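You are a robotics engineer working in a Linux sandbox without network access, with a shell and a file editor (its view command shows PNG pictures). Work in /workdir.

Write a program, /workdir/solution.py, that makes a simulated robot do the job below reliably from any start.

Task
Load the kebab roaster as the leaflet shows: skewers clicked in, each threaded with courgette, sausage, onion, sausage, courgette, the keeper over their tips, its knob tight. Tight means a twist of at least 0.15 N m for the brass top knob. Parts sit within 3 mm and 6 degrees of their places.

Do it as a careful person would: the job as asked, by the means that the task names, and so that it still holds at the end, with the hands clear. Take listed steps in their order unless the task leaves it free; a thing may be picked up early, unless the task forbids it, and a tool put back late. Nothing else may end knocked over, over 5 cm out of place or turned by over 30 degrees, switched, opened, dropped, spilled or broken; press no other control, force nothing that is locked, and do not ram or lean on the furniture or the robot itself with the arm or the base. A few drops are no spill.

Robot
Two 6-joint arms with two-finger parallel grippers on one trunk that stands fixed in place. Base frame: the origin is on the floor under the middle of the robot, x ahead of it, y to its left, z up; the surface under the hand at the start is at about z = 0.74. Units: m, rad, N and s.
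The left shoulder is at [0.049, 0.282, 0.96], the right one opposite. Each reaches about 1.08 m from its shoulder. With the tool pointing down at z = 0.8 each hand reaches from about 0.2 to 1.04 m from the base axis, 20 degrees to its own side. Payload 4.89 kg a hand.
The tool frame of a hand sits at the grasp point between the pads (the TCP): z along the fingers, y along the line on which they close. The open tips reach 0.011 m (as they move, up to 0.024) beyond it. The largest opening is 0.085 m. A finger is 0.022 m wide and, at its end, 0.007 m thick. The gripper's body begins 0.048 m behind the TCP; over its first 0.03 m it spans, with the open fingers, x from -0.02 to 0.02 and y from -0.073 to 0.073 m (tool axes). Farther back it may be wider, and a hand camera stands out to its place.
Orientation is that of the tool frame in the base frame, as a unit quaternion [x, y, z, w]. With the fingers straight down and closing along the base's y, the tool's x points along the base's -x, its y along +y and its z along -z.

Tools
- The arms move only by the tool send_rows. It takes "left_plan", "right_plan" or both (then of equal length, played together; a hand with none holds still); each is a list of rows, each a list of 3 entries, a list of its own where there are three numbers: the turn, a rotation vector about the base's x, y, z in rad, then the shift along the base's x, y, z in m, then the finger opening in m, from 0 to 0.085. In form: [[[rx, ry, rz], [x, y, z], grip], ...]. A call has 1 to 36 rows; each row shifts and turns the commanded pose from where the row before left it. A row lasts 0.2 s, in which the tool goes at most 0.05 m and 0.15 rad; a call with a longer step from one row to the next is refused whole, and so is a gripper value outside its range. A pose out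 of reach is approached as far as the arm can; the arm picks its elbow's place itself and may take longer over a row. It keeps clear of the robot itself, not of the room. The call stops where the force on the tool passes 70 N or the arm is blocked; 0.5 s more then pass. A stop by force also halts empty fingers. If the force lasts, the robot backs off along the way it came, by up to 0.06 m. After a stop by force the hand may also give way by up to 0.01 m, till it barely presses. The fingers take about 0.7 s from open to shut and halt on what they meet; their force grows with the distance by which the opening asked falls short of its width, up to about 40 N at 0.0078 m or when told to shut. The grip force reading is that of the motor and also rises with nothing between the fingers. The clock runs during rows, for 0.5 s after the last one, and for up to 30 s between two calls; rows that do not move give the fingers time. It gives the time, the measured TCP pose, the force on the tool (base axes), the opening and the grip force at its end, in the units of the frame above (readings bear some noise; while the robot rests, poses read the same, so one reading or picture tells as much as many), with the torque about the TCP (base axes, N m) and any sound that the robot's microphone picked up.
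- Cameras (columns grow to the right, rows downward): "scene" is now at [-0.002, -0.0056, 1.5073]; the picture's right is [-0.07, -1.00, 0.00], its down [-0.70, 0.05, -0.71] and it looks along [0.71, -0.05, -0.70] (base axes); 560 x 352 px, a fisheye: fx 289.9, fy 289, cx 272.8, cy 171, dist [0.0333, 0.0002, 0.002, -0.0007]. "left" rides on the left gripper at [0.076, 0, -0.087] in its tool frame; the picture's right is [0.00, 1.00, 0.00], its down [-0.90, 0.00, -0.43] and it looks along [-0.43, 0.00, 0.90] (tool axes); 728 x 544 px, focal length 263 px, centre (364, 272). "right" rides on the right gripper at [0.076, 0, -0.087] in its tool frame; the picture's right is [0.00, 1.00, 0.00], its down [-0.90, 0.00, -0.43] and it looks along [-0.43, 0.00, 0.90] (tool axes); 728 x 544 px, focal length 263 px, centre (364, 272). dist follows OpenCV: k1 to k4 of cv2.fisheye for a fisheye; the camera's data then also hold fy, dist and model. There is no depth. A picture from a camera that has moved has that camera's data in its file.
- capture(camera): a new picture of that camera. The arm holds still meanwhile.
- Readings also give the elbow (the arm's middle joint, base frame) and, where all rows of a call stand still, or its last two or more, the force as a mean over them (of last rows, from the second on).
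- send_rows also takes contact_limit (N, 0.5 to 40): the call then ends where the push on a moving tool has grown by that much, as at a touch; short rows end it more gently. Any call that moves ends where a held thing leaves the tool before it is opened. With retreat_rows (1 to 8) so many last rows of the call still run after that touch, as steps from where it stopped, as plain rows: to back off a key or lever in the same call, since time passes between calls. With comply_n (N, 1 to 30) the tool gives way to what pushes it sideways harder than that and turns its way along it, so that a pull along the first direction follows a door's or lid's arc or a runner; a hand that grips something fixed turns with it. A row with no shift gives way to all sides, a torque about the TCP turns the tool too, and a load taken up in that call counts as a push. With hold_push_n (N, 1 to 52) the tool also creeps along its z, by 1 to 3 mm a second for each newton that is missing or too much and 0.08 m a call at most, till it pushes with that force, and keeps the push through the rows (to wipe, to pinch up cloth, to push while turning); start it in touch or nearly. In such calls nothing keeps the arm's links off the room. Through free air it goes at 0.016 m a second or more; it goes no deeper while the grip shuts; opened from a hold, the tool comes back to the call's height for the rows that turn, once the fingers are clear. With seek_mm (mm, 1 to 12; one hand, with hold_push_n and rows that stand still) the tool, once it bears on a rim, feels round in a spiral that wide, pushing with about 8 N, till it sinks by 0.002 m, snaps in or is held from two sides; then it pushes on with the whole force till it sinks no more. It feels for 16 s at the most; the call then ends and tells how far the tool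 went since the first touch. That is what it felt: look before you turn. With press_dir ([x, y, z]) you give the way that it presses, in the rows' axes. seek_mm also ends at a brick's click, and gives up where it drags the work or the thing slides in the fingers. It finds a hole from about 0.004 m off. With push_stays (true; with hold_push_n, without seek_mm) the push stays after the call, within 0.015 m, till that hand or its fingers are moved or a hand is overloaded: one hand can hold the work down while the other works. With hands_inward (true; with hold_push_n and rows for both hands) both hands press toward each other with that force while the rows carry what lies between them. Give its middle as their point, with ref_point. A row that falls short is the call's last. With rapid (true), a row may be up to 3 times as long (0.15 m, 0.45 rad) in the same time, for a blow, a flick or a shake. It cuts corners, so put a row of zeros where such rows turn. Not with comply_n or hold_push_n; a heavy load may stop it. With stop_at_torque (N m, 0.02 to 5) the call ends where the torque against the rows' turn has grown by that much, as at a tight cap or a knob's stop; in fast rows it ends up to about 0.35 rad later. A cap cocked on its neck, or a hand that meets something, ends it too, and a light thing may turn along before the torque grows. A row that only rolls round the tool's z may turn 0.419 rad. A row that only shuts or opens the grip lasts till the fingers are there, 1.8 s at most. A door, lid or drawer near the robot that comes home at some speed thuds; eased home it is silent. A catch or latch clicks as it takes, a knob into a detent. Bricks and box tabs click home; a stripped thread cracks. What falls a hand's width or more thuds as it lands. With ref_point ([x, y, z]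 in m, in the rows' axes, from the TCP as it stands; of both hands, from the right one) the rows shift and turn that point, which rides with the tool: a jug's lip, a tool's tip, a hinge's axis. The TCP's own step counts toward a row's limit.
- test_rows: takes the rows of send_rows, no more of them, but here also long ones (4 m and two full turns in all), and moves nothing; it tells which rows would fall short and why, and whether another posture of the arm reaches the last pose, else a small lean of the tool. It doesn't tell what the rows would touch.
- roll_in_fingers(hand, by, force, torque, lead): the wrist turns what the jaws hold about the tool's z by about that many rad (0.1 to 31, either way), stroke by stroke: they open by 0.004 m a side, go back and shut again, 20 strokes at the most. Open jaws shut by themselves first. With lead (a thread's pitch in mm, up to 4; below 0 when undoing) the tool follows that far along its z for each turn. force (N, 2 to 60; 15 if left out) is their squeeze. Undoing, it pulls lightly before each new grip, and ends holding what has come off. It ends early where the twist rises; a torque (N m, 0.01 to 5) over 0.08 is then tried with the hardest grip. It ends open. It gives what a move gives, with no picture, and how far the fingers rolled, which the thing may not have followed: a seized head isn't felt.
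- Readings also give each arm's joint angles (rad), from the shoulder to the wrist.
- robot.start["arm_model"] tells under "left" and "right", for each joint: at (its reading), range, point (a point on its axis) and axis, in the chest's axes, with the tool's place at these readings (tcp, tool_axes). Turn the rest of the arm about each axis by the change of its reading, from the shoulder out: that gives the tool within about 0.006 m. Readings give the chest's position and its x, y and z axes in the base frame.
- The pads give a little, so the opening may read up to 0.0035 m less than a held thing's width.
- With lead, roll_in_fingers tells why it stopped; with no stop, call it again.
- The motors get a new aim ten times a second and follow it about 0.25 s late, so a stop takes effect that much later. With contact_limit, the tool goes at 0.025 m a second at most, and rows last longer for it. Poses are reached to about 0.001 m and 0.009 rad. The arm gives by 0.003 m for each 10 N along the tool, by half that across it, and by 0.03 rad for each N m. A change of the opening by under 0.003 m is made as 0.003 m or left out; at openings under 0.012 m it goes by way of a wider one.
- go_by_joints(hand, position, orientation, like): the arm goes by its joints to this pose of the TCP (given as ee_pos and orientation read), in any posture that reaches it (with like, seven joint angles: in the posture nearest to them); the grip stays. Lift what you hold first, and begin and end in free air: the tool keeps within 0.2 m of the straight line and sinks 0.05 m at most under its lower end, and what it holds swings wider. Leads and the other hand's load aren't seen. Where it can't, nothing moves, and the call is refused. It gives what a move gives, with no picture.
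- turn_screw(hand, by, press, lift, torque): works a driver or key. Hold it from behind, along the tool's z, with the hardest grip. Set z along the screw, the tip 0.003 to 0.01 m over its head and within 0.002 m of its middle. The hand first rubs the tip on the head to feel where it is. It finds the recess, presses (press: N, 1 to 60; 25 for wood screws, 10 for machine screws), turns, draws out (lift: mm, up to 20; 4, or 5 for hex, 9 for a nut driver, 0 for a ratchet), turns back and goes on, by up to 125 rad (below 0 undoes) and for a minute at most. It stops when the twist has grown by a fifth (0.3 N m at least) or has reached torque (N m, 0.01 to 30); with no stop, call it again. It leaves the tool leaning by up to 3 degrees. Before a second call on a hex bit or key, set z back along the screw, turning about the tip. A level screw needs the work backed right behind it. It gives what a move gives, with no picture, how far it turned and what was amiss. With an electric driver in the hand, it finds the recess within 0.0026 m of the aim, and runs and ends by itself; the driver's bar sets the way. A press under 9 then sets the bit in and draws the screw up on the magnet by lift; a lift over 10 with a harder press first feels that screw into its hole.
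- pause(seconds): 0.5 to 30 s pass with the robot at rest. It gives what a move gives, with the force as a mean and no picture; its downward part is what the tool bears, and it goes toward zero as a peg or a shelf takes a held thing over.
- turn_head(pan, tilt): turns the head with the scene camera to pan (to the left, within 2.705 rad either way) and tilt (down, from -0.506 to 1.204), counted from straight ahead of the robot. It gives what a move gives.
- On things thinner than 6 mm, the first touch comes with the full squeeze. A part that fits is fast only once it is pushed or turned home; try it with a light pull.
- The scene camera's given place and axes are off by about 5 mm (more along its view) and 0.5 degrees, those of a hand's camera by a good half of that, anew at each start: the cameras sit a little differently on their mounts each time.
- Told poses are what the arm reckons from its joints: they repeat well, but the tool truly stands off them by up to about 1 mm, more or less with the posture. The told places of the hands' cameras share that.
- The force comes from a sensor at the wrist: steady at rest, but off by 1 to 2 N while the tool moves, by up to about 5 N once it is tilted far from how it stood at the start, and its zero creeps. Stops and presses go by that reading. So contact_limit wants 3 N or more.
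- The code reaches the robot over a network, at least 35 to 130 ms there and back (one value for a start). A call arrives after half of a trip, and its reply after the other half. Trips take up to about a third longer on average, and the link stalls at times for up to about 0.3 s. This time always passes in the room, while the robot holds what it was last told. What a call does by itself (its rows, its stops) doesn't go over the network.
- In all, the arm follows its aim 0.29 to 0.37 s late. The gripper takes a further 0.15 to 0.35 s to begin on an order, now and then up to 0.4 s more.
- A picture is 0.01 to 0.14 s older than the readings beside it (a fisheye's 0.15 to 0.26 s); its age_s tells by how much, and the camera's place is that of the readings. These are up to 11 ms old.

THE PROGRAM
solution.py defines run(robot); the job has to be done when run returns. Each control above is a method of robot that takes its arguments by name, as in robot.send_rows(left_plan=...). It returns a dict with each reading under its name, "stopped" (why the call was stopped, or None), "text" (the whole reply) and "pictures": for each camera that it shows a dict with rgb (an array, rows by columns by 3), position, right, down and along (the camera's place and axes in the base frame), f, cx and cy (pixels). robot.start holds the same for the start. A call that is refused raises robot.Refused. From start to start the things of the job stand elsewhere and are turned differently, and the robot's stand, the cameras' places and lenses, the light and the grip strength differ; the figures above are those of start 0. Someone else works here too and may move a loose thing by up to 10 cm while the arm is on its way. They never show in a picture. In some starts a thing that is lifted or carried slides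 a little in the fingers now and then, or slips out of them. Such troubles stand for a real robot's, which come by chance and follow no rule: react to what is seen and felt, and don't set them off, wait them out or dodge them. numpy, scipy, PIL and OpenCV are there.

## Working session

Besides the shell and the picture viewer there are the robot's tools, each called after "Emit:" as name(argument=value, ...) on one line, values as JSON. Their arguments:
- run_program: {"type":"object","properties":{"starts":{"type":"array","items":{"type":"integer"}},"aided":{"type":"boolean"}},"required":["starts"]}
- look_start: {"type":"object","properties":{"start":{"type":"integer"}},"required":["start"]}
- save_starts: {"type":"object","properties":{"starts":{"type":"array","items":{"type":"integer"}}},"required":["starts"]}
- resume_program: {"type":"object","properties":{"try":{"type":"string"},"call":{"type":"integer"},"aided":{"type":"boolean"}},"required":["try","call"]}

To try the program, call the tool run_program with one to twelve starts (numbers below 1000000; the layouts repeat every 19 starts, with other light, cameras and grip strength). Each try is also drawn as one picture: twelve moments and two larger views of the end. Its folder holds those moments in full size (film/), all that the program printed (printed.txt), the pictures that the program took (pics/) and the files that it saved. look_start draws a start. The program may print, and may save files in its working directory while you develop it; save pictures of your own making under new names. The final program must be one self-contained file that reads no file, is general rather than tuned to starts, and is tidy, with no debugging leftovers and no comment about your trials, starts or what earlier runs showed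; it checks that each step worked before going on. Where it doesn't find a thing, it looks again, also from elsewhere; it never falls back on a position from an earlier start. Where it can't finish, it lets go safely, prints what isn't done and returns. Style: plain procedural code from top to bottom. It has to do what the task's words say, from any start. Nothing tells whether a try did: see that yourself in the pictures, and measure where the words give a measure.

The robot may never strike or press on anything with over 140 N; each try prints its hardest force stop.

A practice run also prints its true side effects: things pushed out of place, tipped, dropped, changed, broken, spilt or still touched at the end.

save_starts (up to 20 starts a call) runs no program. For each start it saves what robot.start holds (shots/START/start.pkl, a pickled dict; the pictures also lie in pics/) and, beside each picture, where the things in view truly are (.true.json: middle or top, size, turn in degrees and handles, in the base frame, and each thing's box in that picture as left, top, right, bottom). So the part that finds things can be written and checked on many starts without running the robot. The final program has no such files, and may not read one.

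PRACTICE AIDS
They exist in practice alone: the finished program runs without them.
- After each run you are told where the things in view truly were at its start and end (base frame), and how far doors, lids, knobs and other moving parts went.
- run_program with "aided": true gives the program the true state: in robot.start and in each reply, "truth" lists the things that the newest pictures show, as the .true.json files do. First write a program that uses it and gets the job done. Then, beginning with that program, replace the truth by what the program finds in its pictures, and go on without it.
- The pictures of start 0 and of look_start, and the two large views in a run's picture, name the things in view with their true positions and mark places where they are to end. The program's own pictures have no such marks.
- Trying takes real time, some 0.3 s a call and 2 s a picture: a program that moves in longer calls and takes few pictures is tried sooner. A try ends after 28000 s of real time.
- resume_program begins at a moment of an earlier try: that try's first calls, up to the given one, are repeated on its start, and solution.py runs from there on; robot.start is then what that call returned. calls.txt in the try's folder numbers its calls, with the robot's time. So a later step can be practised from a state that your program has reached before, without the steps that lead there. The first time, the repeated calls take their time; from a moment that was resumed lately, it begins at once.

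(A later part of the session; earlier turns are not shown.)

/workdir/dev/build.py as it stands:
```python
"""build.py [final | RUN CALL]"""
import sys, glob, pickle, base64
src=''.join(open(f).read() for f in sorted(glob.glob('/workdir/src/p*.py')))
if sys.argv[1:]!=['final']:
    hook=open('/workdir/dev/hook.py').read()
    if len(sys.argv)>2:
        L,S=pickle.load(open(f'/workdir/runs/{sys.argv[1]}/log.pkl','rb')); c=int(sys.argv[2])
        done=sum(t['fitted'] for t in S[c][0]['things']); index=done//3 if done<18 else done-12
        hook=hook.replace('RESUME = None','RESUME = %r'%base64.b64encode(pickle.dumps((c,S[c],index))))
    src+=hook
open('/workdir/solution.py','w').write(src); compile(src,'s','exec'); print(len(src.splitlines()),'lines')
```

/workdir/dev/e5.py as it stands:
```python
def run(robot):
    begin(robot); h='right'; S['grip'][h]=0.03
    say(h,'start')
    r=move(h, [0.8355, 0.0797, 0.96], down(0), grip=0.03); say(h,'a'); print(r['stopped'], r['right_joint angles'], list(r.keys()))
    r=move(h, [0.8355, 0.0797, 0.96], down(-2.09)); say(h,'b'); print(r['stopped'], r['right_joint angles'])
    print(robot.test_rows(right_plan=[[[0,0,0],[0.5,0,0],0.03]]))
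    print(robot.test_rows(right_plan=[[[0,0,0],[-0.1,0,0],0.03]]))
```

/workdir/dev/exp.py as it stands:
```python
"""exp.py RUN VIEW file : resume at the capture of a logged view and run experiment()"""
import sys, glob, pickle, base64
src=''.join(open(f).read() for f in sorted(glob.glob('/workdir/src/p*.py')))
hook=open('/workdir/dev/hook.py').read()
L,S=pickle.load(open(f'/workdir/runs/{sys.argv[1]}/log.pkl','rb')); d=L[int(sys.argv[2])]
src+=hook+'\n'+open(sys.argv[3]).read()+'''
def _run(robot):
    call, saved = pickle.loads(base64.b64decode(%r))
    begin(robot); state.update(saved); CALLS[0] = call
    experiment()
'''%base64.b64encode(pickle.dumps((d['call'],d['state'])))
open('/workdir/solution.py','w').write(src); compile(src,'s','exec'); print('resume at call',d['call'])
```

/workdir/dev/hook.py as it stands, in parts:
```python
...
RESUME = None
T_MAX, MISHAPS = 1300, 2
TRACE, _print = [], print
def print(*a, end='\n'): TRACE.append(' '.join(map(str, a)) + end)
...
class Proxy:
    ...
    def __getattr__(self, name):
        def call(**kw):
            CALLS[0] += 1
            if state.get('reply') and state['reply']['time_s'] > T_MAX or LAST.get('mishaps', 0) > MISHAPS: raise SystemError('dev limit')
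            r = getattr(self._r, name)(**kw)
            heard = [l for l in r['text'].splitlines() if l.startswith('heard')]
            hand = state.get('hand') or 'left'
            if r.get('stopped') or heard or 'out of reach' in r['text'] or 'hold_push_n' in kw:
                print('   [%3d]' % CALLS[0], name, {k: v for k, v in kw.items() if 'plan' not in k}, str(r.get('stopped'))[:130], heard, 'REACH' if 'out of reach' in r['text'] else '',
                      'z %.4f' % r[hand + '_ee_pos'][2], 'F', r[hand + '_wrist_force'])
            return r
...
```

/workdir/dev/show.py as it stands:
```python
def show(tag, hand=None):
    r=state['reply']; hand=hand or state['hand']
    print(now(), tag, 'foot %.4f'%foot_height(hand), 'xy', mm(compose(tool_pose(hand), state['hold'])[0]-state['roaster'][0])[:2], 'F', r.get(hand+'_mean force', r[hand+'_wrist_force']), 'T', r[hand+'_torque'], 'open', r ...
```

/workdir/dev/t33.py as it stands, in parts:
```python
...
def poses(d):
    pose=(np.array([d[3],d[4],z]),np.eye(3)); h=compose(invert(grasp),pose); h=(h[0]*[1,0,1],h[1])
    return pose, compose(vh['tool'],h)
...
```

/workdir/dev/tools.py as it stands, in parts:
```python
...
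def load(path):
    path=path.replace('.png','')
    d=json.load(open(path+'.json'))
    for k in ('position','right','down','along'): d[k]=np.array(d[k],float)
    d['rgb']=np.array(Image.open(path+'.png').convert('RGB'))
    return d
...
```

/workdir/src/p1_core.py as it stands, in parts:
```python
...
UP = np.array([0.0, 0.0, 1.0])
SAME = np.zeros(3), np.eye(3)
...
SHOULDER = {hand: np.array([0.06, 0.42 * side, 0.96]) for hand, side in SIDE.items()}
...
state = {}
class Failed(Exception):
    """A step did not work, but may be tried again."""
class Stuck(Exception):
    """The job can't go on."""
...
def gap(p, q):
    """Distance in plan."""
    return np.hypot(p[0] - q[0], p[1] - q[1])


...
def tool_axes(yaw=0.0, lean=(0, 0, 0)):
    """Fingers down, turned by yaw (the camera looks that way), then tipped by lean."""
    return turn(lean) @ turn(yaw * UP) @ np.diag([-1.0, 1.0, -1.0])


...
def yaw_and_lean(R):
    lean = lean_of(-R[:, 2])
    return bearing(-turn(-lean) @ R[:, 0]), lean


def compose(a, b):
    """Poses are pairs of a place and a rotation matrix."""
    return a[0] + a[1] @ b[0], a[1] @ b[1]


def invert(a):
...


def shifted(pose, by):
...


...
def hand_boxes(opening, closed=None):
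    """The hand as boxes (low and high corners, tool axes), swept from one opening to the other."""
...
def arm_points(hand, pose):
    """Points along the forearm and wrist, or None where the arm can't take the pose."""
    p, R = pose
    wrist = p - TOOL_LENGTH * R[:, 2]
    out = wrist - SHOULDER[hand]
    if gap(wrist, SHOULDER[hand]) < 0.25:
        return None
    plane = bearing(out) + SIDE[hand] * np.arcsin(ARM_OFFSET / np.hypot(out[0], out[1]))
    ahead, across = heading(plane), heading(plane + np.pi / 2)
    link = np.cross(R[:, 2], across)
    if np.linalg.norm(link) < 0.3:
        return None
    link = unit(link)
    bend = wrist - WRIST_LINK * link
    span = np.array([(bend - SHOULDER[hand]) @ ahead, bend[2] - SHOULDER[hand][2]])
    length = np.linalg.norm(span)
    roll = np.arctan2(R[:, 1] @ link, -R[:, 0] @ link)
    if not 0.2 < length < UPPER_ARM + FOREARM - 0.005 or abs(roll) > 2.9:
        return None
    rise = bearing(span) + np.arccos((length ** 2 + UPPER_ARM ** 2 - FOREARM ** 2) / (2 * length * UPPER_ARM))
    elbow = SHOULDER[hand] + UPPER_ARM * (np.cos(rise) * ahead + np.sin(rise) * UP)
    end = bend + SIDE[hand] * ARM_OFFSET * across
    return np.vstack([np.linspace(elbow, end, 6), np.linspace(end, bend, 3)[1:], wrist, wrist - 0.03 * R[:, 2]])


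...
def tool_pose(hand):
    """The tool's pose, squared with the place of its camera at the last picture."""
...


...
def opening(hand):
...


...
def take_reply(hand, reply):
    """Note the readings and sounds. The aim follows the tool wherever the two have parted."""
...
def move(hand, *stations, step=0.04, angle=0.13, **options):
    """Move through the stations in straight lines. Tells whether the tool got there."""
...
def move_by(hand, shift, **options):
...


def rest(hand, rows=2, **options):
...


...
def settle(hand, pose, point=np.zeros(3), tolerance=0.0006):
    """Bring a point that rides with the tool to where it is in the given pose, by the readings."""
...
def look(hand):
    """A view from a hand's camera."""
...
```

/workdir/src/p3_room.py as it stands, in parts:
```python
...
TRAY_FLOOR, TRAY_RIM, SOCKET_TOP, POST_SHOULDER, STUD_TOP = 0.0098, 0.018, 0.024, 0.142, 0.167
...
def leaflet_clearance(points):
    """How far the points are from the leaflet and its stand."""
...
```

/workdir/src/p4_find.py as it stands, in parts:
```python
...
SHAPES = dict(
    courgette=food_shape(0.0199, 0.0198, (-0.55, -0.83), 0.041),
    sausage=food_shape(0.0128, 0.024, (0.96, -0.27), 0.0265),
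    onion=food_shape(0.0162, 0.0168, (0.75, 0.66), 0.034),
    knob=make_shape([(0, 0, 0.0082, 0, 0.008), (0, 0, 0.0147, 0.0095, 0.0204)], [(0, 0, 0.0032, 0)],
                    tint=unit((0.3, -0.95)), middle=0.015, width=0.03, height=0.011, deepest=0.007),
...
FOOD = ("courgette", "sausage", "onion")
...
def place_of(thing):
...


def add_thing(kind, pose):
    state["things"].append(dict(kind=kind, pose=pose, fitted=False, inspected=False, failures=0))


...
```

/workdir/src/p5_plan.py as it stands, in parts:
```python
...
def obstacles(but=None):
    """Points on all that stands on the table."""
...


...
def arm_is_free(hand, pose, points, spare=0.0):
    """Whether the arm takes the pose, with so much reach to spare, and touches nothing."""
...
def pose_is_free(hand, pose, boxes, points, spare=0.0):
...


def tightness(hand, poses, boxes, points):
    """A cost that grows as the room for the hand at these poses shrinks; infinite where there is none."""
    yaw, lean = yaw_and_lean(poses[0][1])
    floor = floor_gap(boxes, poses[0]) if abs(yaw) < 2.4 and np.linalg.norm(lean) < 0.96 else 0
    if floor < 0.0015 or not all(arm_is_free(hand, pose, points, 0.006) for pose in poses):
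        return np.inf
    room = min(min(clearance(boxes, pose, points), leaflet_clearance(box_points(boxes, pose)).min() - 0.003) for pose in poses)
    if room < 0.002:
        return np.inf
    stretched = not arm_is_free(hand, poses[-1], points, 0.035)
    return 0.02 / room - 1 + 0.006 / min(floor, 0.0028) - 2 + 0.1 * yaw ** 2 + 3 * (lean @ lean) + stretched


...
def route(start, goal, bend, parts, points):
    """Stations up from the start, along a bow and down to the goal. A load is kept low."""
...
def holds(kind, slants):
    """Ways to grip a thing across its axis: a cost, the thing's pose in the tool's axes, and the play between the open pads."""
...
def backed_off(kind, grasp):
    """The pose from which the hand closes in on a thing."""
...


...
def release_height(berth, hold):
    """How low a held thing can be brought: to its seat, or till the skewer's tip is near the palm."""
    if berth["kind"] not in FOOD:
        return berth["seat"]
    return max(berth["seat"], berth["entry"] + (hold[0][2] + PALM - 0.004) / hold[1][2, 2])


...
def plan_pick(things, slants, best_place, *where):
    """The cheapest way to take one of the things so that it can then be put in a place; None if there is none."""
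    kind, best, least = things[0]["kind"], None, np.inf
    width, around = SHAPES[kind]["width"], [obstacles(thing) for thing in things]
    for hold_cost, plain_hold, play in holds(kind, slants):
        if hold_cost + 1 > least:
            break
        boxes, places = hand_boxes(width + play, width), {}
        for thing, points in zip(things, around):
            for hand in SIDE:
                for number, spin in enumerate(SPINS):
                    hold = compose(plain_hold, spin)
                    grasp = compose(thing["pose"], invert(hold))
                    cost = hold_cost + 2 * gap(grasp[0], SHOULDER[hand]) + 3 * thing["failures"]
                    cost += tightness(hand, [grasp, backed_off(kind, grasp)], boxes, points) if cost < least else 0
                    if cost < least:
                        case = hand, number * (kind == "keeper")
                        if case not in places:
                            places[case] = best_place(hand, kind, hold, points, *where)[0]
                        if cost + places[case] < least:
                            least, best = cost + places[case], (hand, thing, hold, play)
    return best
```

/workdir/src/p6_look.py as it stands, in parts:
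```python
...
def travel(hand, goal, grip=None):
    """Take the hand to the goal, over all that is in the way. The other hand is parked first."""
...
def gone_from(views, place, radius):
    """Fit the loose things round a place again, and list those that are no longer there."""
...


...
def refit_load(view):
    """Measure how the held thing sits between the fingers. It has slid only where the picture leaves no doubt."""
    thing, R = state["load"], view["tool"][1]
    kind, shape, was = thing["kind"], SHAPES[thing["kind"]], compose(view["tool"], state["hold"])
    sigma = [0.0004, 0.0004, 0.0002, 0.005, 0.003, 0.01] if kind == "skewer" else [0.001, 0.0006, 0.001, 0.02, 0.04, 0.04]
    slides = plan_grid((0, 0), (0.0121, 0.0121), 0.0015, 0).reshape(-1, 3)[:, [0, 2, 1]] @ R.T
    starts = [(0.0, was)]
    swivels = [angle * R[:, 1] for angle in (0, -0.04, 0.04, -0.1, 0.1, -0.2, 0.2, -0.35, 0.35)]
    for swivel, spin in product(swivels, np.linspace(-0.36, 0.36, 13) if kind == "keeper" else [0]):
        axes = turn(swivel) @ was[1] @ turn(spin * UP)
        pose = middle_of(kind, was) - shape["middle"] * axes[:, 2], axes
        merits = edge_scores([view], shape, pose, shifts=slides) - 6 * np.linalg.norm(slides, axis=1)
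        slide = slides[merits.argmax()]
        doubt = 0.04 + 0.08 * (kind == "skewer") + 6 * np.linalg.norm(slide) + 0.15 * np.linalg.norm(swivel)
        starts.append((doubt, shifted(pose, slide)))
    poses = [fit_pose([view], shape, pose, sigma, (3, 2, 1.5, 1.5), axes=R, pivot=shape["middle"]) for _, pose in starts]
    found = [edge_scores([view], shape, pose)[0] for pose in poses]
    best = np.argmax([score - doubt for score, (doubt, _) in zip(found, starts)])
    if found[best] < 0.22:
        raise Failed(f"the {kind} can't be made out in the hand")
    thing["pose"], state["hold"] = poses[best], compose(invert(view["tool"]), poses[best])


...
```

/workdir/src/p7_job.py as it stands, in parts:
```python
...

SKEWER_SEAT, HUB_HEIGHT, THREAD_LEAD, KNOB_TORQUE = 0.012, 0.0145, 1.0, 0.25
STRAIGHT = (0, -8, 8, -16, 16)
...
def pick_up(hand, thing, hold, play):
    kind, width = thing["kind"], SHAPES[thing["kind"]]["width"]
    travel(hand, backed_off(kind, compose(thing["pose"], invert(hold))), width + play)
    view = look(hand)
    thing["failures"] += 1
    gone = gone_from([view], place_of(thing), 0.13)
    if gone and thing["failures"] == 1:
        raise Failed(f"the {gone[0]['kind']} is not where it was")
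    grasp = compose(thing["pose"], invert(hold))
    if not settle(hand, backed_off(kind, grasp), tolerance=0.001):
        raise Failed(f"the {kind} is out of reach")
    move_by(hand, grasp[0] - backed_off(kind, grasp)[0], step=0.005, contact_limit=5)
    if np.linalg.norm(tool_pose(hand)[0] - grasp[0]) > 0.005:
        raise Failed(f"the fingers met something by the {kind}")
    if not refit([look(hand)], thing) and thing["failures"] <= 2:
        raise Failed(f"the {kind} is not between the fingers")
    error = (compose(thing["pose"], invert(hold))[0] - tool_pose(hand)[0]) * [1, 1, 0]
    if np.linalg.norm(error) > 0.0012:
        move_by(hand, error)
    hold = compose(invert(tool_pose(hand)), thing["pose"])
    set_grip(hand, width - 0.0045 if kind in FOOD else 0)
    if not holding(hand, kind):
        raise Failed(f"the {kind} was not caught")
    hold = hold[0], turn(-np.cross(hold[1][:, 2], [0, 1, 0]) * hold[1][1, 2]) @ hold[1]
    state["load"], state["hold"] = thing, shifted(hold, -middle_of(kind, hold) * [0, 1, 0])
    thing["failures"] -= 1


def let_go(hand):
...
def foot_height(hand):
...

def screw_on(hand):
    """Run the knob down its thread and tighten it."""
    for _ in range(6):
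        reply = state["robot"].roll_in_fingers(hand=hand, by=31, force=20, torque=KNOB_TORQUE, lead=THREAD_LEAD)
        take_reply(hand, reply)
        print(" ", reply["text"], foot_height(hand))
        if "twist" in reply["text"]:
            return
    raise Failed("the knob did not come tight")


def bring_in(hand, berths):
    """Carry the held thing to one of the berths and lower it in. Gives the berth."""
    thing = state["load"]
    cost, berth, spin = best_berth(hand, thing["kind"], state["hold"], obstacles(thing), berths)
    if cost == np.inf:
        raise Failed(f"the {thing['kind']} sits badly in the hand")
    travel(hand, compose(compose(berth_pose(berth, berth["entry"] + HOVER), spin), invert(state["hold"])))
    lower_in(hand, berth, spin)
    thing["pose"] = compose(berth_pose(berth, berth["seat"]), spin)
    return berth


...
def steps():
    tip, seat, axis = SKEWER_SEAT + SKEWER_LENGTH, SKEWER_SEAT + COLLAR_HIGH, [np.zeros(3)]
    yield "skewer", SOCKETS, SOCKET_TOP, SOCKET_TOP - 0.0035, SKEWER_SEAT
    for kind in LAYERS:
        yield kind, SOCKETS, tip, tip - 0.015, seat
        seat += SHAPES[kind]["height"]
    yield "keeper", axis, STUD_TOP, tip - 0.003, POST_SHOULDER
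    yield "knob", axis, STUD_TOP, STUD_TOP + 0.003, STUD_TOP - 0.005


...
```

```bash
cd /workdir && grep -v '| roaster' runs/018_start0/trace.txt | cut -c1-400
```

```text
   [607] roll_in_fingers {'hand': 'right', 'by': 0.5, 'force': 20, 'torque': 0.22, 'lead': 1.0} the twist at the wrist rose to the torque asked for []  z 0.9384 F [0.7, 0.5, -1.2]
[607  1218s v-1] rolled 0.22 foot 0.1557 xy [-0.4 -0.5] F [1.06, 0.54, -1.39] T [-0.05, 0.14, -0.01] open 0.0444 yaw 47 ['fingers rolled: 0.0', 'strokes: 2', 'stopped: the twist at the wrist rose to the torque asked for']
yaw 0.5385382618971373
   [609] roll_in_fingers {'hand': 'right', 'by': 0.5, 'force': 20, 'torque': 0.3, 'lead': 1.0} the twist at the wrist rose to the torque asked for []  z 0.9384 F [0.9, 0.6, -1.3]
[609  1232s v0] rolled 0.30 foot 0.1557 xy [-0.1 -0.5] F [0.87, 0.65, -1.37] T [-0.06, 0.16, 0.01] open 0.0444 yaw 46 ['fingers rolled: 0.0', 'strokes: 2', 'stopped: the twist at the wrist rose to the torque asked for']
yaw 0.5204102824643564
   [611] roll_in_fingers {'hand': 'right', 'by': 0.5, 'force': 20, 'torque': 0.4, 'lead': 1.0} the twist at the wrist rose to the torque asked for []  z 0.9384 F [0.9, 0.6, -1.2]
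[611  1246s v1] rolled 0.40 foot 0.1557 xy [ 0.1 -0. ] F [0.93, 0.5, -1.24] T [-0.08, 0.17, -0.01] open 0.0444 yaw 45 ['fingers rolled: 0.0', 'strokes: 2', 'stopped: the twist at the wrist rose to the torque asked for']
yaw 0.47031410270778956
   [613] roll_in_fingers {'hand': 'right', 'by': 0.5, 'force': 20, 'torque': 0.5, 'lead': 1.0} the twist at the wrist rose to the torque asked for []  z 0.9384 F [1.1, 0.9, -1.3]
[613  1259s v2] rolled 0.50 foot 0.1559 xy [ 0.2 -0. ] F [0.92, 1.02, -1.26] T [-0.11, 0.19, -0.01] open 0.0444 yaw 43 ['fingers rolled: 0.0', 'strokes: 2', 'stopped: the twist at the wrist rose to the torque asked for']
yaw 0.7966456382792134
[614  1259s v3] END cpu 1
```

```bash
cd /workdir && cat dev/show.py > dev/e5.py; cat >> dev/e5.py <<'E'
def experiment():
    hand='right'
    base=state['aim'][hand]
    for aside in ([0.0008,0,0],[0,0.0012,0],[-0.0015,0,0],[0.002,-0.0015,0]):
        move(hand,shifted(base,np.array(aside))); rest(hand,3); show('hover')
        ok=move_by(hand,(STUD_TOP-0.0025-foot_height(hand))*UP, step=0.002, contact_limit=4); show('lowered %s'%ok)
        if ok or aside[0]<0.002: move_by(hand,0.012*UP,step=0.005)
    rest(hand,2,hold_push_n=8,seek_mm=4); show('seek')
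    look(hand)
    rest(hand,4,hold_push_n=2); show('ease')
E
python3 dev/exp.py 015_start0 12 dev/e5.py
```

```text
resume at call 571
```

Emit:
resume_program(try="015_start0", call=571)

```text
start 0: the program ran to its end; ended at 1038 s after 19 calls; force stops 0; side effects: roaster knob is still touched; picture: runs/019_start0/film.png
truly, at the start (base frame, m): courgette round middle [0.567, 0.232, 0.759], turned -58.0 degrees; courgette round middle [0.64, 0.368, 0.759], turned 99.0 degrees; courgette round middle [0.563, -0.014, 0.757], turned 167.0 degrees; sausage chunk middle [0.78, -0.421, 0.764], turned 170.0 degrees; sausage chunk middle [0.78, -0.19, 0.764], turned 25.0 degrees; sausage chunk middle [0.56, -0.177, 0.757], turned 179.0 degrees; red onion round middle [0.867, -0.278, 0.76], turned -85.0 degrees; red onion round middle [0.565, -0.076, 0.756], turned 161.0 degrees; red onion round middle [0.634, 0.11, 0.76], turned 172.0 degrees; sausage chunk middle [0.592, -0.263, 0.764], turned -119.0 degrees; sausage chunk middle [0.544, -0.304, 0.753], turned 82.0 degrees; sausage chunk middle [0.56, -0.491, 0.757], turned -168.0 degrees; courgette round middle [0.801, 0.142, 0.762], turned 9.0 degrees; courgette round middle [0.666, 0.199, 0.762], turned 88.0 degrees; courgette round middle [0.713, 0.091, 0.762], turned 128.0 degrees; three-armed keeper middle [0.854, 0.261, 0.759], turned 33.0 degrees
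truly, at the end (base frame, m): courgette round middle [0.804, -0.111, 0.789], turned -34.0 degrees; courgette round middle [0.805, -0.028, 0.874], turned -96.0 degrees; courgette round middle [0.805, -0.112, 0.874], turned 136.0 degrees; sausage chunk middle [0.803, -0.029, 0.811], turned -150.0 degrees; sausage chunk middle [0.804, -0.111, 0.852], turned -110.0 degrees; red onion round middle [0.804, -0.029, 0.831], turned -31.0 degrees; red onion round middle [0.733, -0.07, 0.831], turned 166.0 degrees; red onion round middle [0.804, -0.112, 0.831], turned 124.0 degrees; sausage chunk middle [0.805, -0.112, 0.811], turned -164.0 degrees; sausage chunk middle [0.804, -0.028, 0.852], turned -123.0 degrees; courgette round middle [0.733, -0.07, 0.874], turned -51.0 degrees; courgette round middle [0.733, -0.07, 0.789], turned 87.0 degrees; courgette round middle [0.805, -0.029, 0.789], turned 180.0 degrees; three-armed keeper middle [0.787, -0.081, 0.901], turned 30.0 degrees; skewer middle [0.732, -0.07, 0.833], turned -90.0 degrees; skewer middle [0.804, -0.029, 0.833], turned -45.0 degrees
[590  1038s v0] END cpu 1
```

```bash
cd /workdir && grep -v '| roaster' runs/019_start0/trace.txt | cut -c1-400
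```

```text
[573  1008s v-1] hover foot 0.1796 xy [1.3 0.5] F [0.72, 0.38, -2.18] T [-0.07, 0.14, -0.02] open 0.0297 yaw 1 []
[574  1011s v-1] lowered True foot 0.1644 xy [0.7 0.6] F [1.0, 0.2, -1.5] T [-0.02, 0.22, 0.0] open 0.0297 yaw 1 []
[577  1014s v-1] hover foot 0.1793 xy [0.9 1.5] F [0.74, 0.38, -2.3] T [-0.09, 0.11, -0.02] open 0.0297 yaw 1 []
[578  1016s v-1] lowered True foot 0.1656 xy [0.1 1.3] F [0.9, -0.4, -0.5] T [-0.08, 0.15, 0.02] open 0.0297 yaw 1 []
[581  1020s v-1] hover foot 0.1792 xy [-0.8  0.7] F [1.0, 0.54, -2.22] T [-0.09, 0.19, -0.02] open 0.0297 yaw 1 []
[582  1022s v-1] lowered True foot 0.1651 xy [-0.8  0.9] F [1.4, 0.4, -1.9] T [-0.04, 0.16, -0.01] open 0.0297 yaw 1 []
[585  1026s v-1] hover foot 0.1792 xy [ 2.2 -1.1] F [0.62, 0.38, -2.27] T [-0.03, 0.14, -0.02] open 0.0297 yaw 1 []
[586  1028s v-1] lowered True foot 0.1661 xy [ 1.9 -0.9] F [0.0, 1.2, 0.5] T [-0.04, 0.17, 0.01] open 0.0297 yaw 1 []
   [588] send_rows {'hold_push_n': 8, 'seek_mm': 4} stopped in row 2 (right hand): it sank and bears again, or is held from two sides; the commanded pose is now the measured one []  z 0.9438 F [-0.2, 0.7, 0.0]
[588  1036s v-1] seek foot 0.1611 xy [1.2 0.2] F [1.22, 0.57, 4.38] T [-0.07, 0.19, 0.0] open 0.0288 yaw 1 ['the right tool went since the first touch: [0.0001, 0.0006, -0.0037]', 'stopped in row 2 (right hand): it sank and bears again, or is held from two sides; the commanded pose is now the measured one']
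   [590] send_rows {'hold_push_n': 2} None []  z 0.9438 F [0.9, 0.4, 1.5]
[590  1038s v0] ease foot 0.1613 xy [0.8 0.1] F [0.64, 0.65, 1.14] T [-0.05, 0.18, 0.0] open 0.0288 yaw 1 []
[590  1038s v0] END cpu 1
```

```bash
cd /workdir && python3 - <<'E'
s=open('src/p7_job.py').read()
a=s.index('def screw_on'); b=s.index('def bring_in')
s=s[:a]+'''def start_thread(hand):
    """Feel the knob down its stud till the thread begins."""
    rest(hand, hold_push_n=8, seek_mm=5, press_dir=[0, 0, -1])
    if "sank" not in state["reply"]["text"]:
        raise Failed("the knob did not find its stud")
    rest(hand, 4, hold_push_n=2, press_dir=[0, 0, -1])


def tighten(hand):
    """Run the knob down with the hand on its axis, till a fresh grip meets the full torque at once."""
    over_knob = THREAD_START - holds("knob", [0])[0][1][0][2] * -1
    settle(hand, (state["roaster"][0] + over_knob * UP, tool_axes(yaw_and_lean(tool_pose(hand)[1])[0])))
    for _ in range(8):
        reply = state["robot"].roll_in_fingers(hand=hand, by=31, force=20, torque=KNOB_TORQUE, lead=THREAD_LEAD)
        take_reply(hand, reply)
        state["grip"][hand] = opening(hand)
        if opening(hand) < SHAPES["knob"]["width"] / 2:
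            raise Failed("the knob left its stud")
        if "torque asked for" in reply["text"] and reply["fingers rolled"] < 0.3:
            if tool_pose(hand)[0][2] > state["roaster"][0][2] + over_knob - 0.002:
                raise Stuck("the knob binds before it is down")
            return
    raise Stuck("the knob did not come tight")


'''.replace(' - holds("knob", [0])[0][1][0][2] * -1',' + holds("knob", [0])[0][1][0][2]')+s[b:]
s=s.replace('''        screw_on(hand)
    let_go(hand)
''','''        start_thread(hand)
    let_go(hand)
    if kind == "knob":
        tighten(hand)
''')
s=s.replace("SKEWER_SEAT, HUB_HEIGHT, THREAD_LEAD, KNOB_TORQUE = 0.012, 0.0145, 1.0, 0.25","SKEWER_SEAT, HUB_TOP, THREAD_START, THREAD_LEAD, KNOB_TORQUE = 0.012, 0.1563, 0.1613, 1.0, 0.25")
s=s.replace('yield "knob", axis, STUD_TOP, STUD_TOP + 0.003, STUD_TOP - 0.005','yield "knob", axis, STUD_TOP, STUD_TOP + 0.004, HUB_TOP')
open('src/p7_job.py','w').write(s)
s=open('src/p5_plan.py').read()
s=s.replace('''    """How low a held thing can be brought: to its seat, or till the skewer's tip is near the palm."""
    if berth["kind"] not in FOOD:
        return berth["seat"]
''','''    """How low a held thing can be brought: to its seat, onto the thread, or till the skewer's tip is near the palm."""
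    if berth["kind"] == "knob":
        return berth["entry"] - 0.003
    if berth["kind"] not in FOOD:
        return berth["seat"]
''')
open('src/p5_plan.py','w').write(s)
s=open('src/p6_look.py').read()
s=s.replace('''    sigma = [0.0004, 0.0004, 0.0002, 0.005, 0.003, 0.01] if kind == "skewer" else [0.001, 0.0006, 0.001, 0.02, 0.04, 0.04]
''','''    firm = dict(skewer=[0.0004, 0.0004, 0.0002, 0.005, 0.003, 0.01], knob=[0.0002, 0.0002, 0.0001, 0.003, 0.002, 0.01])
    sigma = firm.get(kind, [0.001, 0.0006, 0.001, 0.02, 0.04, 0.04])
''').replace('0.08 * (kind == "skewer")','0.08 * (kind in firm)')
open('src/p6_look.py','w').write(s)
E
cat dev/t23.py; timeout 500 python3 dev/t23.py 1 2>&1 | tail -20
```

```text
# kinematic dry run of the planner
exec(open('/workdir/dev/lib.py').read())
import copy
W=pickle.load(open('dev/worlds.pkl','rb'))
def dry_travel(hand,goal,grip=None):
    load=state['load']; parts=[(hand_boxes(0.06,0.03),SAME)]
    if load: parts=[(hand_boxes(SHAPES[load["kind"]]["width"]), SAME), (SHAPES[load["kind"]]["boxes"], state["hold"])]
    st=best_route(hand,goal,parts,obstacles(load)); state['aim'][hand]=goal
    return max(p[2] for p,R in st)
def desc(pose):
    y,l=yaw_and_lean(pose[1]); return '(%.3f %.3f %.3f yaw %4.0f lean %2.0f)'%(*pose[0],np.degrees(y),np.degrees(np.linalg.norm(l)))
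for i in [int(a) for a in sys.argv[1:]] or SETS:
    state.update(copy.deepcopy(W[i])); state.update(load=None,aim={h:parking(h) for h in SIDE})
    for t in state['things']: t['fitted']=False
    print('== start',i); T0=time.time()
    for kind,places,entry,caught,seat in steps():
        berths=[dict(kind=kind,place=p,entry=entry,caught=caught,seat=seat) for p in places]
        for n in range(8):
            if not berths or not loose(kind): break
            t=time.time()
            plan=plan_pick(loose(kind),STRAIGHT[:1] if kind=='knob' else STRAIGHT,best_berth,berths); direct=bool(plan)
            if not plan:
                spots=free_spots(obstacles())
                for tilts in (UPRIGHT,LYING):
                    plan=plan_pick(loose(kind),SLANTED,best_spot,spots,tilts)
                    if plan: break
            if not plan: print('  NO PLAN',kind,[(place_of(t).round(3),tilt_of(t['pose'])) for t in loose(kind)]); break
            hand,thing,hold,play=plan; t1=time.time()-t
            grasp=compose(thing['pose'],invert(hold)); w=SHAPES[kind]['width']
            room=clearance(hand_boxes(w+play,w),grasp,obstacles(thing))
            try:
                dry_travel(hand,backed_off(kind,grasp)); state['aim'][hand]=grasp; state.update(load=thing,hold=hold)
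                if direct:
                    c,b,spin=best_berth(hand,kind,hold,obstacles(thing),berths)
                    goal=compose(compose(berth_pose(b,entry+HOVER),spin),invert(hold)); top=dry_travel(hand,goal)
                    thing.update(pose=compose(berth_pose(b,seat),spin),fitted=True); berths=[o for o in berths if o is not b]
                else:
                    pts=obstacles(thing); c,goal=best_spot(hand,kind,hold,pts,free_spots(pts),tilts); top=dry_travel(hand,shifted(goal,0.03*UP))
                    thing['pose']=right_way_up(kind,compose(goal,hold)); print('     tilt',np.degrees(tilt_of(thing['pose'])).round(),end='')
                    if tilts==UPRIGHT: thing['pose']=(at_height(place_of(thing),0.752),np.eye(3))
            except Failed as e: print('FAILED',e); top=0
            state['load']=None
            m=middle_of(kind,hold)
            if not direct or room<0.008 or t1>6 or np.linalg.norm(yaw_and_lean(goal[1])[1])>0.2 or top>0.97:
                print('  %-9s %-5s %s %s room %.4f play %.3f depth %.4f aside %.3f -> %s top %.3f  plan %.1fs all %.1fs'%(kind,hand,'     ' if direct else 'RELAY',desc(grasp),room,play,finger_reach(w)-m[2],m[0],desc(goal),top,t1,time.time()-t),flush=True)
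    print('  total %.0fs'%(time.time()-T0))
== start 1
  courgette right       (0.551 -0.015 0.778 yaw   -0 lean  0) room 0.0200 play 0.020 depth 0.0050 aside 0.000 -> (0.632 -0.019 0.941 yaw   -0 lean  0) top 0.942  plan 7.2s all 8.0s
  sausage   right       (0.778 -0.309 0.780 yaw  -45 lean  0) room 0.0200 play 0.020 depth 0.0090 aside 0.000 -> (0.632 -0.019 0.940 yaw   -0 lean  0) top 0.942  plan 7.6s all 7.8s
FAILED there is no free way for the hand
FAILED there is no free way for the hand
FAILED there is no free way for the hand
FAILED there is no free way for the hand
FAILED there is no free way for the hand
FAILED there is no free way for the hand
FAILED there is no free way for the hand
     tilt 10.0  knob      left  RELAY (0.444 -0.250 0.770 yaw   -3 lean 31) room 0.0200 play 0.020 depth 0.0050 aside 0.000 -> (0.525 0.069 0.781 yaw   15 lean 50) top 0.859  plan 10.7s all 11.2s
  total 112s
```

```bash
cd /workdir && sed -i "s/except Failed as e: print('FAILED',e); top=0/except Failed as e: print('FAILED',e,kind,hand,direct,desc(state['aim'][hand]),desc(grasp),state['load'] is not None); pickle.dump((state,plan),open('dev\/fail.pkl','wb')); break/" dev/t23.py && timeout 500 python3 dev/t23.py 1 2>&1 | tail -20
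```

```text
== start 1
  courgette right       (0.551 -0.015 0.778 yaw   -0 lean  0) room 0.0200 play 0.020 depth 0.0050 aside 0.000 -> (0.632 -0.019 0.941 yaw   -0 lean  0) top 0.942  plan 7.5s all 8.3s
  sausage   right       (0.778 -0.309 0.780 yaw  -45 lean  0) room 0.0200 play 0.020 depth 0.0090 aside 0.000 -> (0.632 -0.019 0.940 yaw   -0 lean  0) top 0.942  plan 8.0s all 8.1s
FAILED there is no free way for the hand courgette left True (0.704 0.022 0.941 yaw   30 lean  0) (0.461 0.374 0.774 yaw    0 lean 19) False
     tilt 10.0  knob      left  RELAY (0.444 -0.250 0.770 yaw   -3 lean 31) room 0.0200 play 0.020 depth 0.0050 aside 0.000 -> (0.525 0.069 0.781 yaw   15 lean 50) top 0.859  plan 9.8s all 10.2s
  total 78s
```

```bash
cd /workdir && cat > dev/t34.py <<'E'
exec(open('/workdir/dev/lib.py').read())
st,plan=pickle.load(open('dev/fail.pkl','rb')); state.update(st)
hand,thing,hold,play=plan
goal=backed_off('courgette',compose(thing['pose'],invert(hold))); pts=obstacles()
parts=[(hand_boxes(0.06,0.03),SAME)]
for pose in route(state['aim'][hand],goal,np.zeros(3),parts,pts):
    arm=arm_points(hand,pose)
    print(pose[0],yaw_and_lean(pose[1]),pose_is_free(hand,pose,parts[0][0],pts),None if arm is None else (arm[:,2].min(),leaflet_clearance(arm).min()))
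E
python3 dev/t34.py
```

```text
[0.7044 0.0223 0.9407] (np.float64(0.5229518426279283), array([ 0., -0.,  0.])) True (np.float64(1.1827353773806935), np.float64(0.36039926279465395))
[0.7044 0.0223 0.9407] (np.float64(0.5229518426279283), array([ 0., -0.,  0.])) True (np.float64(1.1827353773806935), np.float64(0.36039926279465395))
[0.6846 0.0493 0.9407] (np.float64(0.4831536126942768), array([ 0.0014, -0.0258,  0.    ])) True (np.float64(1.1802888232837514), np.float64(0.38071445887644395))
[0.6649 0.0763 0.9381] (np.float64(0.4433553827606254), array([ 0.0029, -0.0515,  0.    ])) True (np.float64(1.1749997773342598), np.float64(0.39966161628358055))
[0.6451 0.1033 0.9225] (np.float64(0.4035571528269742), array([ 0.0043, -0.0773,  0.    ])) True (np.float64(1.1565067932853514), np.float64(0.41218159177018904))
[0.6254 0.1303 0.9133] (np.float64(0.3637589228933228), array([ 0.0058, -0.103 ,  0.    ])) True (np.float64(1.1443015897997222), np.float64(0.4277830874429376))
[0.6056 0.1573 0.9042] (np.float64(0.32396069295967145), array([ 0.0072, -0.1288,  0.    ])) True (np.float64(1.1318881016352806), np.float64(0.4432919481037756))
[0.5859 0.1843 0.8951] (np.float64(0.28416246302602), array([ 0.0087, -0.1545,  0.    ])) True (np.float64(1.119270466605302), np.float64(0.4587048093629553))
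[0.5661 0.2113 0.8859] (np.float64(0.24436423309236868), array([ 0.0101, -0.1803,  0.    ])) True (np.float64(1.1064571759636908), np.float64(0.4740183707111312))
[0.5464 0.2383 0.8768] (np.float64(0.20456600315871726), array([ 0.0116, -0.206 ,  0.    ])) True (np.float64(1.0934634590358716), np.float64(0.48922939771560014))
[0.5266 0.2653 0.8677] (np.float64(0.16476777322506592), array([ 0.013 , -0.2318,  0.    ])) True (np.float64(1.0803149831973524), np.float64(0.5043347241725742))
[0.5069 0.2923 0.8585] (np.float64(0.12496954329141448), array([ 0.0145, -0.2576,  0.    ])) True (np.float64(1.067053630960917), np.float64(0.519331254214052))
[0.4871 0.3193 0.8494] (np.float64(0.08517131335776312), array([ 0.0159, -0.2833,  0.    ])) True (np.float64(1.0537465671151547), np.float64(0.534215964367886))
[0.4674 0.3463 0.8403] (np.float64(0.04537308342411172), array([ 0.0174, -0.3091,  0.    ])) True (np.float64(1.0405004896762104), np.float64(0.5489859055696774))
[0.4476 0.3733 0.8311] (np.float64(0.005574853490460385), array([ 0.0188, -0.3348,  0.    ])) False None
[0.4476 0.3733 0.822 ] (np.float64(0.005574853490460351), array([ 0.0188, -0.3348,  0.    ])) False None
```

```bash
cd /workdir && python3 - <<'E'
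def sub(f,*pairs):
    s=open(f).read()
    for a,b in pairs:
        assert a in s,(f,a); s=s.replace(a,b)
    open(f,'w').write(s)
sub('src/p1_core.py',("if not 0.2 < length","if not 0.185 < length"))
sub('src/p5_plan.py',("    if room < 0.002:\n","    if room < 0.002 or not arm_is_free(hand, poses[-1], points, -0.02):\n"),
 ('''2 * gap(grasp[0], SHOULDER[hand]) + 3 * thing["failures"]
''','''2 * gap(grasp[0], SHOULDER[hand])
                    cost += sum(2 + 4 * (hand == other and np.trace(R.T @ grasp[1]) > 2.7) for other, R in thing["failures"])
'''))
sub('src/p4_find.py',("failures=0","failures=[]"))
sub('src/p7_job.py',('''    travel(hand, backed_off(kind, compose(thing["pose"], invert(hold))), width + play)
    view = look(hand)
    thing["failures"] += 1
    gone = gone_from([view], place_of(thing), 0.13)
    if gone and thing["failures"] == 1:
''','''    grasp = compose(thing["pose"], invert(hold))
    thing["failures"].append((hand, grasp[1]))
    travel(hand, backed_off(kind, grasp), width + play)
    gone = gone_from([look(hand)], place_of(thing), 0.13)
    if gone and len(thing["failures"]) == 1:
'''),('thing["failures"] <= 2','len(thing["failures"]) <= 2'),('    thing["failures"] -= 1\n','    thing["failures"].pop()\n'))
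sub('dev/hook.py',("T_MAX, MISHAPS = 1300, 2","T_MAX, MISHAPS = 2000, 6"),
 ("if r.get('stopped') or heard","if name == 'roll_in_fingers': kw = dict(rolled=r['fingers rolled'])\n            if name == 'roll_in_fingers' or r.get('stopped') or heard"),
 ("'hold_push_n' in kw:","'seek_mm' in kw:"))
s=open('dev/t23.py').read().replace("t['fitted']=False","t['fitted']=False; t['failures']=[]"); open('dev/t23.py','w').write(s)
E
python3 dev/build.py
```

```text
1518 lines
```

Emit:
run_program(starts=[20,27,33,23])

```text
start 20: the program ran to its end; ended at 1169 s after 503 calls; force stops 0; side effects: none; picture: runs/020_start20/film.png
truly, at the start (base frame, m): courgette round middle [0.803, 0.307, 0.759], turned 146.0 degrees; courgette round middle [0.466, 0.373, 0.759], turned -117.0 degrees; courgette round middle [0.5, 0.164, 0.762], turned 162.0 degrees; sausage chunk middle [0.778, -0.309, 0.764], turned 59.0 degrees; sausage chunk middle [0.658, -0.263, 0.764], turned -40.0 degrees; sausage chunk middle [0.645, -0.382, 0.764], turned 15.0 degrees; red onion round middle [0.581, -0.16, 0.76], turned 146.0 degrees; red onion round middle [0.515, 0.268, 0.76], turned -158.0 degrees; red onion round middle [0.493, -0.123, 0.76], turned -117.0 degrees; sausage chunk middle [0.781, -0.245, 0.764], turned 142.0 degrees; sausage chunk middle [0.483, -0.377, 0.764], turned 170.0 degrees; sausage chunk middle [0.728, -0.263, 0.764], turned 70.0 degrees; courgette round middle [0.557, 0.349, 0.762], turned 137.0 degrees; courgette round middle [0.551, -0.015, 0.762], turned 68.0 degrees; courgette round middle [0.623, 0.165, 0.762], turned -86.0 degrees; three-armed keeper middle [0.708, 0.27, 0.759], turned -90.0 degrees
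truly, at the end (base frame, m): courgette round middle [0.633, -0.021, 0.874], turned 154.0 degrees; courgette round middle [0.705, -0.062, 0.874], turned -151.0 degrees; courgette round middle [0.705, 0.021, 0.789], turned -163.0 degrees; sausage chunk middle [0.704, 0.021, 0.852], turned 93.0 degrees; sausage chunk middle [0.633, -0.021, 0.811], turned -46.0 degrees; sausage chunk middle [0.704, 0.02, 0.811], turned -89.0 degrees; red onion round middle [0.633, -0.02, 0.831], turned 145.0 degrees; red onion round middle [0.705, 0.022, 0.831], turned -129.0 degrees; red onion round middle [0.705, -0.061, 0.831], turned -11.0 degrees; sausage chunk middle [0.632, -0.021, 0.852], turned 142.0 degrees; sausage chunk middle [0.704, -0.062, 0.811], turned -88.0 degrees; sausage chunk middle [0.704, -0.061, 0.852], turned 175.0 degrees; courgette round middle [0.706, -0.062, 0.789], turned 102.0 degrees; courgette round middle [0.705, 0.022, 0.874], turned 68.0 degrees; courgette round middle [0.633, -0.02, 0.789], turned -84.0 degrees; three-armed keeper middle [0.668, -0.021, 0.901], turned -89.0 degrees
Trying again: the sausage is not between the fingers.
Trying again: the hand was stopped on its way.

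The roaster is loaded and its knob is tight.
[503  1169s v118] END cpu 157

start 27: the program ran to its end; ended at 1282 s after 543 calls; force stops 0; side effects: none; picture: runs/020_start27/film.png
truly, at the start (base frame, m): courgette round middle [0.603, 0.458, 0.762], turned -8.0 degrees; courgette round middle [0.667, 0.253, 0.762], turned 173.0 degrees; courgette round middle [0.554, 0.05, 0.762], turned 112.0 degrees; sausage chunk middle [0.776, -0.305, 0.764], turned -50.0 degrees; sausage chunk middle [0.765, -0.157, 0.764], turned -142.0 degrees; sausage chunk middle [0.594, -0.084, 0.764], turned -55.0 degrees; red onion round middle [0.84, -0.165, 0.76], turned -153.0 degrees; red onion round middle [0.738, -0.087, 0.76], turned 80.0 degrees; red onion round middle [0.577, 0.205, 0.76], turned -48.0 degrees; sausage chunk middle [0.664, -0.116, 0.764], turned -29.0 degrees; sausage chunk middle [0.876, 0.023, 0.754], turned 90.0 degrees; sausage chunk middle [0.552, -0.379, 0.753], turned 1.0 degrees; courgette round middle [0.708, 0.496, 0.762], turned 37.0 degrees; courgette round middle [0.587, 0.309, 0.762], turned 160.0 degrees; courgette round middle [0.837, 0.214, 0.762], turned 54.0 degrees; three-armed keeper middle [0.694, 0.389, 0.759], turned 175.0 degrees
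truly, at the end (base frame, m): courgette round middle [0.755, 0.122, 0.789], turned 18.0 degrees; courgette round middle [0.755, 0.121, 0.874], turned -98.0 degrees; courgette round middle [0.755, 0.039, 0.789], turned 78.0 degrees; sausage chunk middle [0.682, 0.081, 0.811], turned -42.0 degrees; sausage chunk middle [0.754, 0.039, 0.852], turned -37.0 degrees; sausage chunk middle [0.754, 0.039, 0.811], turned -81.0 degrees; red onion round middle [0.683, 0.081, 0.831], turned -155.0 degrees; red onion round middle [0.754, 0.039, 0.831], turned -159.0 degrees; red onion round middle [0.755, 0.121, 0.831], turned -14.0 degrees; sausage chunk middle [0.754, 0.121, 0.811], turned 1.0 degrees; sausage chunk middle [0.683, 0.08, 0.852], turned 59.0 degrees; sausage chunk middle [0.755, 0.121, 0.852], turned -46.0 degrees; courgette round middle [0.683, 0.081, 0.789], turned 10.0 degrees; courgette round middle [0.755, 0.039, 0.874], turned -159.0 degrees; courgette round middle [0.683, 0.08, 0.874], turned 53.0 degrees; three-armed keeper middle [0.737, 0.09, 0.901], turned 150.0 degrees
Trying again: the courgette is not where it was.



The roaster is loaded and its knob is tight.
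[543  1282s v126] END cpu 235

start 33: the program ran to its end; ended at 1402 s after 632 calls; force stops 0; side effects: none; picture: runs/020_start33/film.png
truly, at the start (base frame, m): courgette round middle [0.578, 0.359, 0.762], turned 139.0 degrees; courgette round middle [0.565, 0.294, 0.758], turned 87.0 degrees; courgette round middle [0.726, 0.438, 0.762], turned 158.0 degrees; sausage chunk middle [0.623, -0.124, 0.764], turned 50.0 degrees; sausage chunk middle [0.548, -0.197, 0.753], turned 86.0 degrees; sausage chunk middle [0.842, -0.245, 0.764], turned 95.0 degrees; red onion round middle [0.776, -0.277, 0.76], turned 7.0 degrees; red onion round middle [0.632, -0.02, 0.76], turned 81.0 degrees; red onion round middle [0.766, -0.044, 0.76], turned -178.0 degrees; sausage chunk middle [0.808, -0.112, 0.764], turned -85.0 degrees; sausage chunk middle [0.577, -0.266, 0.764], turned -137.0 degrees; sausage chunk middle [0.71, -0.214, 0.764], turned 56.0 degrees; courgette round middle [0.789, 0.303, 0.762], turned -103.0 degrees; courgette round middle [0.566, 0.479, 0.759], turned -122.0 degrees; courgette round middle [0.698, 0.288, 0.762], turned 85.0 degrees; three-armed keeper middle [0.835, 0.417, 0.759], turned 47.0 degrees
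truly, at the end (base frame, m): courgette round middle [0.805, 0.122, 0.789], turned -9.0 degrees; courgette round middle [0.805, 0.038, 0.874], turned 45.0 degrees; courgette round middle [0.734, 0.08, 0.789], turned 163.0 degrees; sausage chunk middle [0.804, 0.121, 0.811], turned 73.0 degrees; sausage chunk middle [0.734, 0.08, 0.852], turned 105.0 degrees; sausage chunk middle [0.804, 0.038, 0.852], turned -25.0 degrees; red onion round middle [0.732, 0.08, 0.831], turned 9.0 degrees; red onion round middle [0.805, 0.122, 0.831], turned 107.0 degrees; red onion round middle [0.805, 0.039, 0.831], turned -151.0 degrees; sausage chunk middle [0.805, 0.122, 0.852], turned -131.0 degrees; sausage chunk middle [0.804, 0.039, 0.811], turned 178.0 degrees; sausage chunk middle [0.733, 0.08, 0.811], turned 50.0 degrees; courgette round middle [0.805, 0.121, 0.874], turned -89.0 degrees; courgette round middle [0.733, 0.081, 0.874], turned -140.0 degrees; courgette round middle [0.805, 0.039, 0.789], turned -171.0 degrees; three-armed keeper middle [0.787, 0.07, 0.901], turned 31.0 degrees
Trying again: the courgette would not go in.

Trying again: the onion is not where it was.



The roaster is loaded and its knob is tight.
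[632  1402s v148] END cpu 273

start 23: the program ran to its end; ended at 977 s after 487 calls; force stops 0; side effects: roaster sausage3 is still touched; picture: runs/020_start23/film.png
truly, at the start (base frame, m): courgette round middle [0.719, 0.135, 0.762], turned 117.0 degrees; courgette round middle [0.845, 0.322, 0.762], turned -151.0 degrees; courgette round middle [0.956, 0.276, 0.758], turned 57.0 degrees; sausage chunk middle [0.809, -0.227, 0.764], turned 144.0 degrees; sausage chunk middle [0.711, -0.33, 0.764], turned -31.0 degrees; sausage chunk middle [0.732, -0.515, 0.757], turned -81.0 degrees; red onion round middle [0.876, -0.323, 0.76], turned 2.0 degrees; red onion round middle [0.688, -0.045, 0.76], turned 3.0 degrees; red onion round middle [0.74, 0.288, 0.76], turned 88.0 degrees; sausage chunk middle [0.811, -0.372, 0.764], turned 46.0 degrees; sausage chunk middle [0.781, -0.488, 0.764], turned 62.0 degrees; sausage chunk middle [0.919, -0.388, 0.764], turned -41.0 degrees; courgette round middle [0.94, 0.162, 0.762], turned -87.0 degrees; courgette round middle [0.753, 0.209, 0.762], turned -31.0 degrees; courgette round middle [0.645, 0.152, 0.762], turned 179.0 degrees; three-armed keeper middle [0.858, 0.22, 0.759], turned -90.0 degrees
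truly, at the end (base frame, m): courgette round middle [0.854, -0.029, 0.789], turned 3.0 degrees; courgette round middle [0.845, 0.322, 0.762], turned -151.0 degrees; courgette round middle [0.956, 0.276, 0.758], turned 56.0 degrees; sausage chunk middle [0.782, -0.069, 0.811], turned 139.0 degrees; sausage chunk middle [0.855, -0.112, 0.811], turned 72.0 degrees; red onion round middle [0.854, -0.028, 0.832], turned 33.0 degrees; red onion round middle [0.855, -0.112, 0.832], turned -27.0 degrees; red onion round middle [0.783, -0.07, 0.832], turned 87.0 degrees; sausage chunk middle [0.854, -0.029, 0.927], turned -58.0 degrees; sausage chunk middle [0.854, -0.029, 0.811], turned 71.0 degrees; sausage chunk middle [0.854, -0.112, 0.852], turned -71.0 degrees; courgette round middle [0.94, 0.162, 0.762], turned -87.0 degrees; courgette round middle [0.783, -0.07, 0.789], turned -1.0 degrees; courgette round middle [0.854, -0.112, 0.789], turned 149.0 degrees; three-armed keeper middle [0.858, 0.22, 0.759], turned -90.0 degrees; skewer middle [0.782, -0.07, 0.833], turned -90.0 degrees
 File "solution.py", line 223, in move
    return send(hand, poses[1:], **options)
  File "solution.py", line 212, in send
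    if not take_reply(hand, state["robot"].send_rows(**{hand + "_plan": steps[first:first + 36]}, **options)):
                            ~~~~~~~~~~~~~~~~~~~~~~~~^^^^^^^^^^^^^^^^^^^^^^^^^^^^^^^^^^^^^^^^^^^^^^^^^^^^^^^^
  File "solution.py", line 1450, in call
    if state.get('reply') and state['reply']['time_s'] > T_MAX or LAST.get('mishaps', 0) > MISHAPS: raise SystemError('dev limit')
                                                                                                    ^^^^^^^^^^^^^^^^^^^^^^^^^^^^^^
SystemError: dev limit

[488   976s v131] END cpu 174
```

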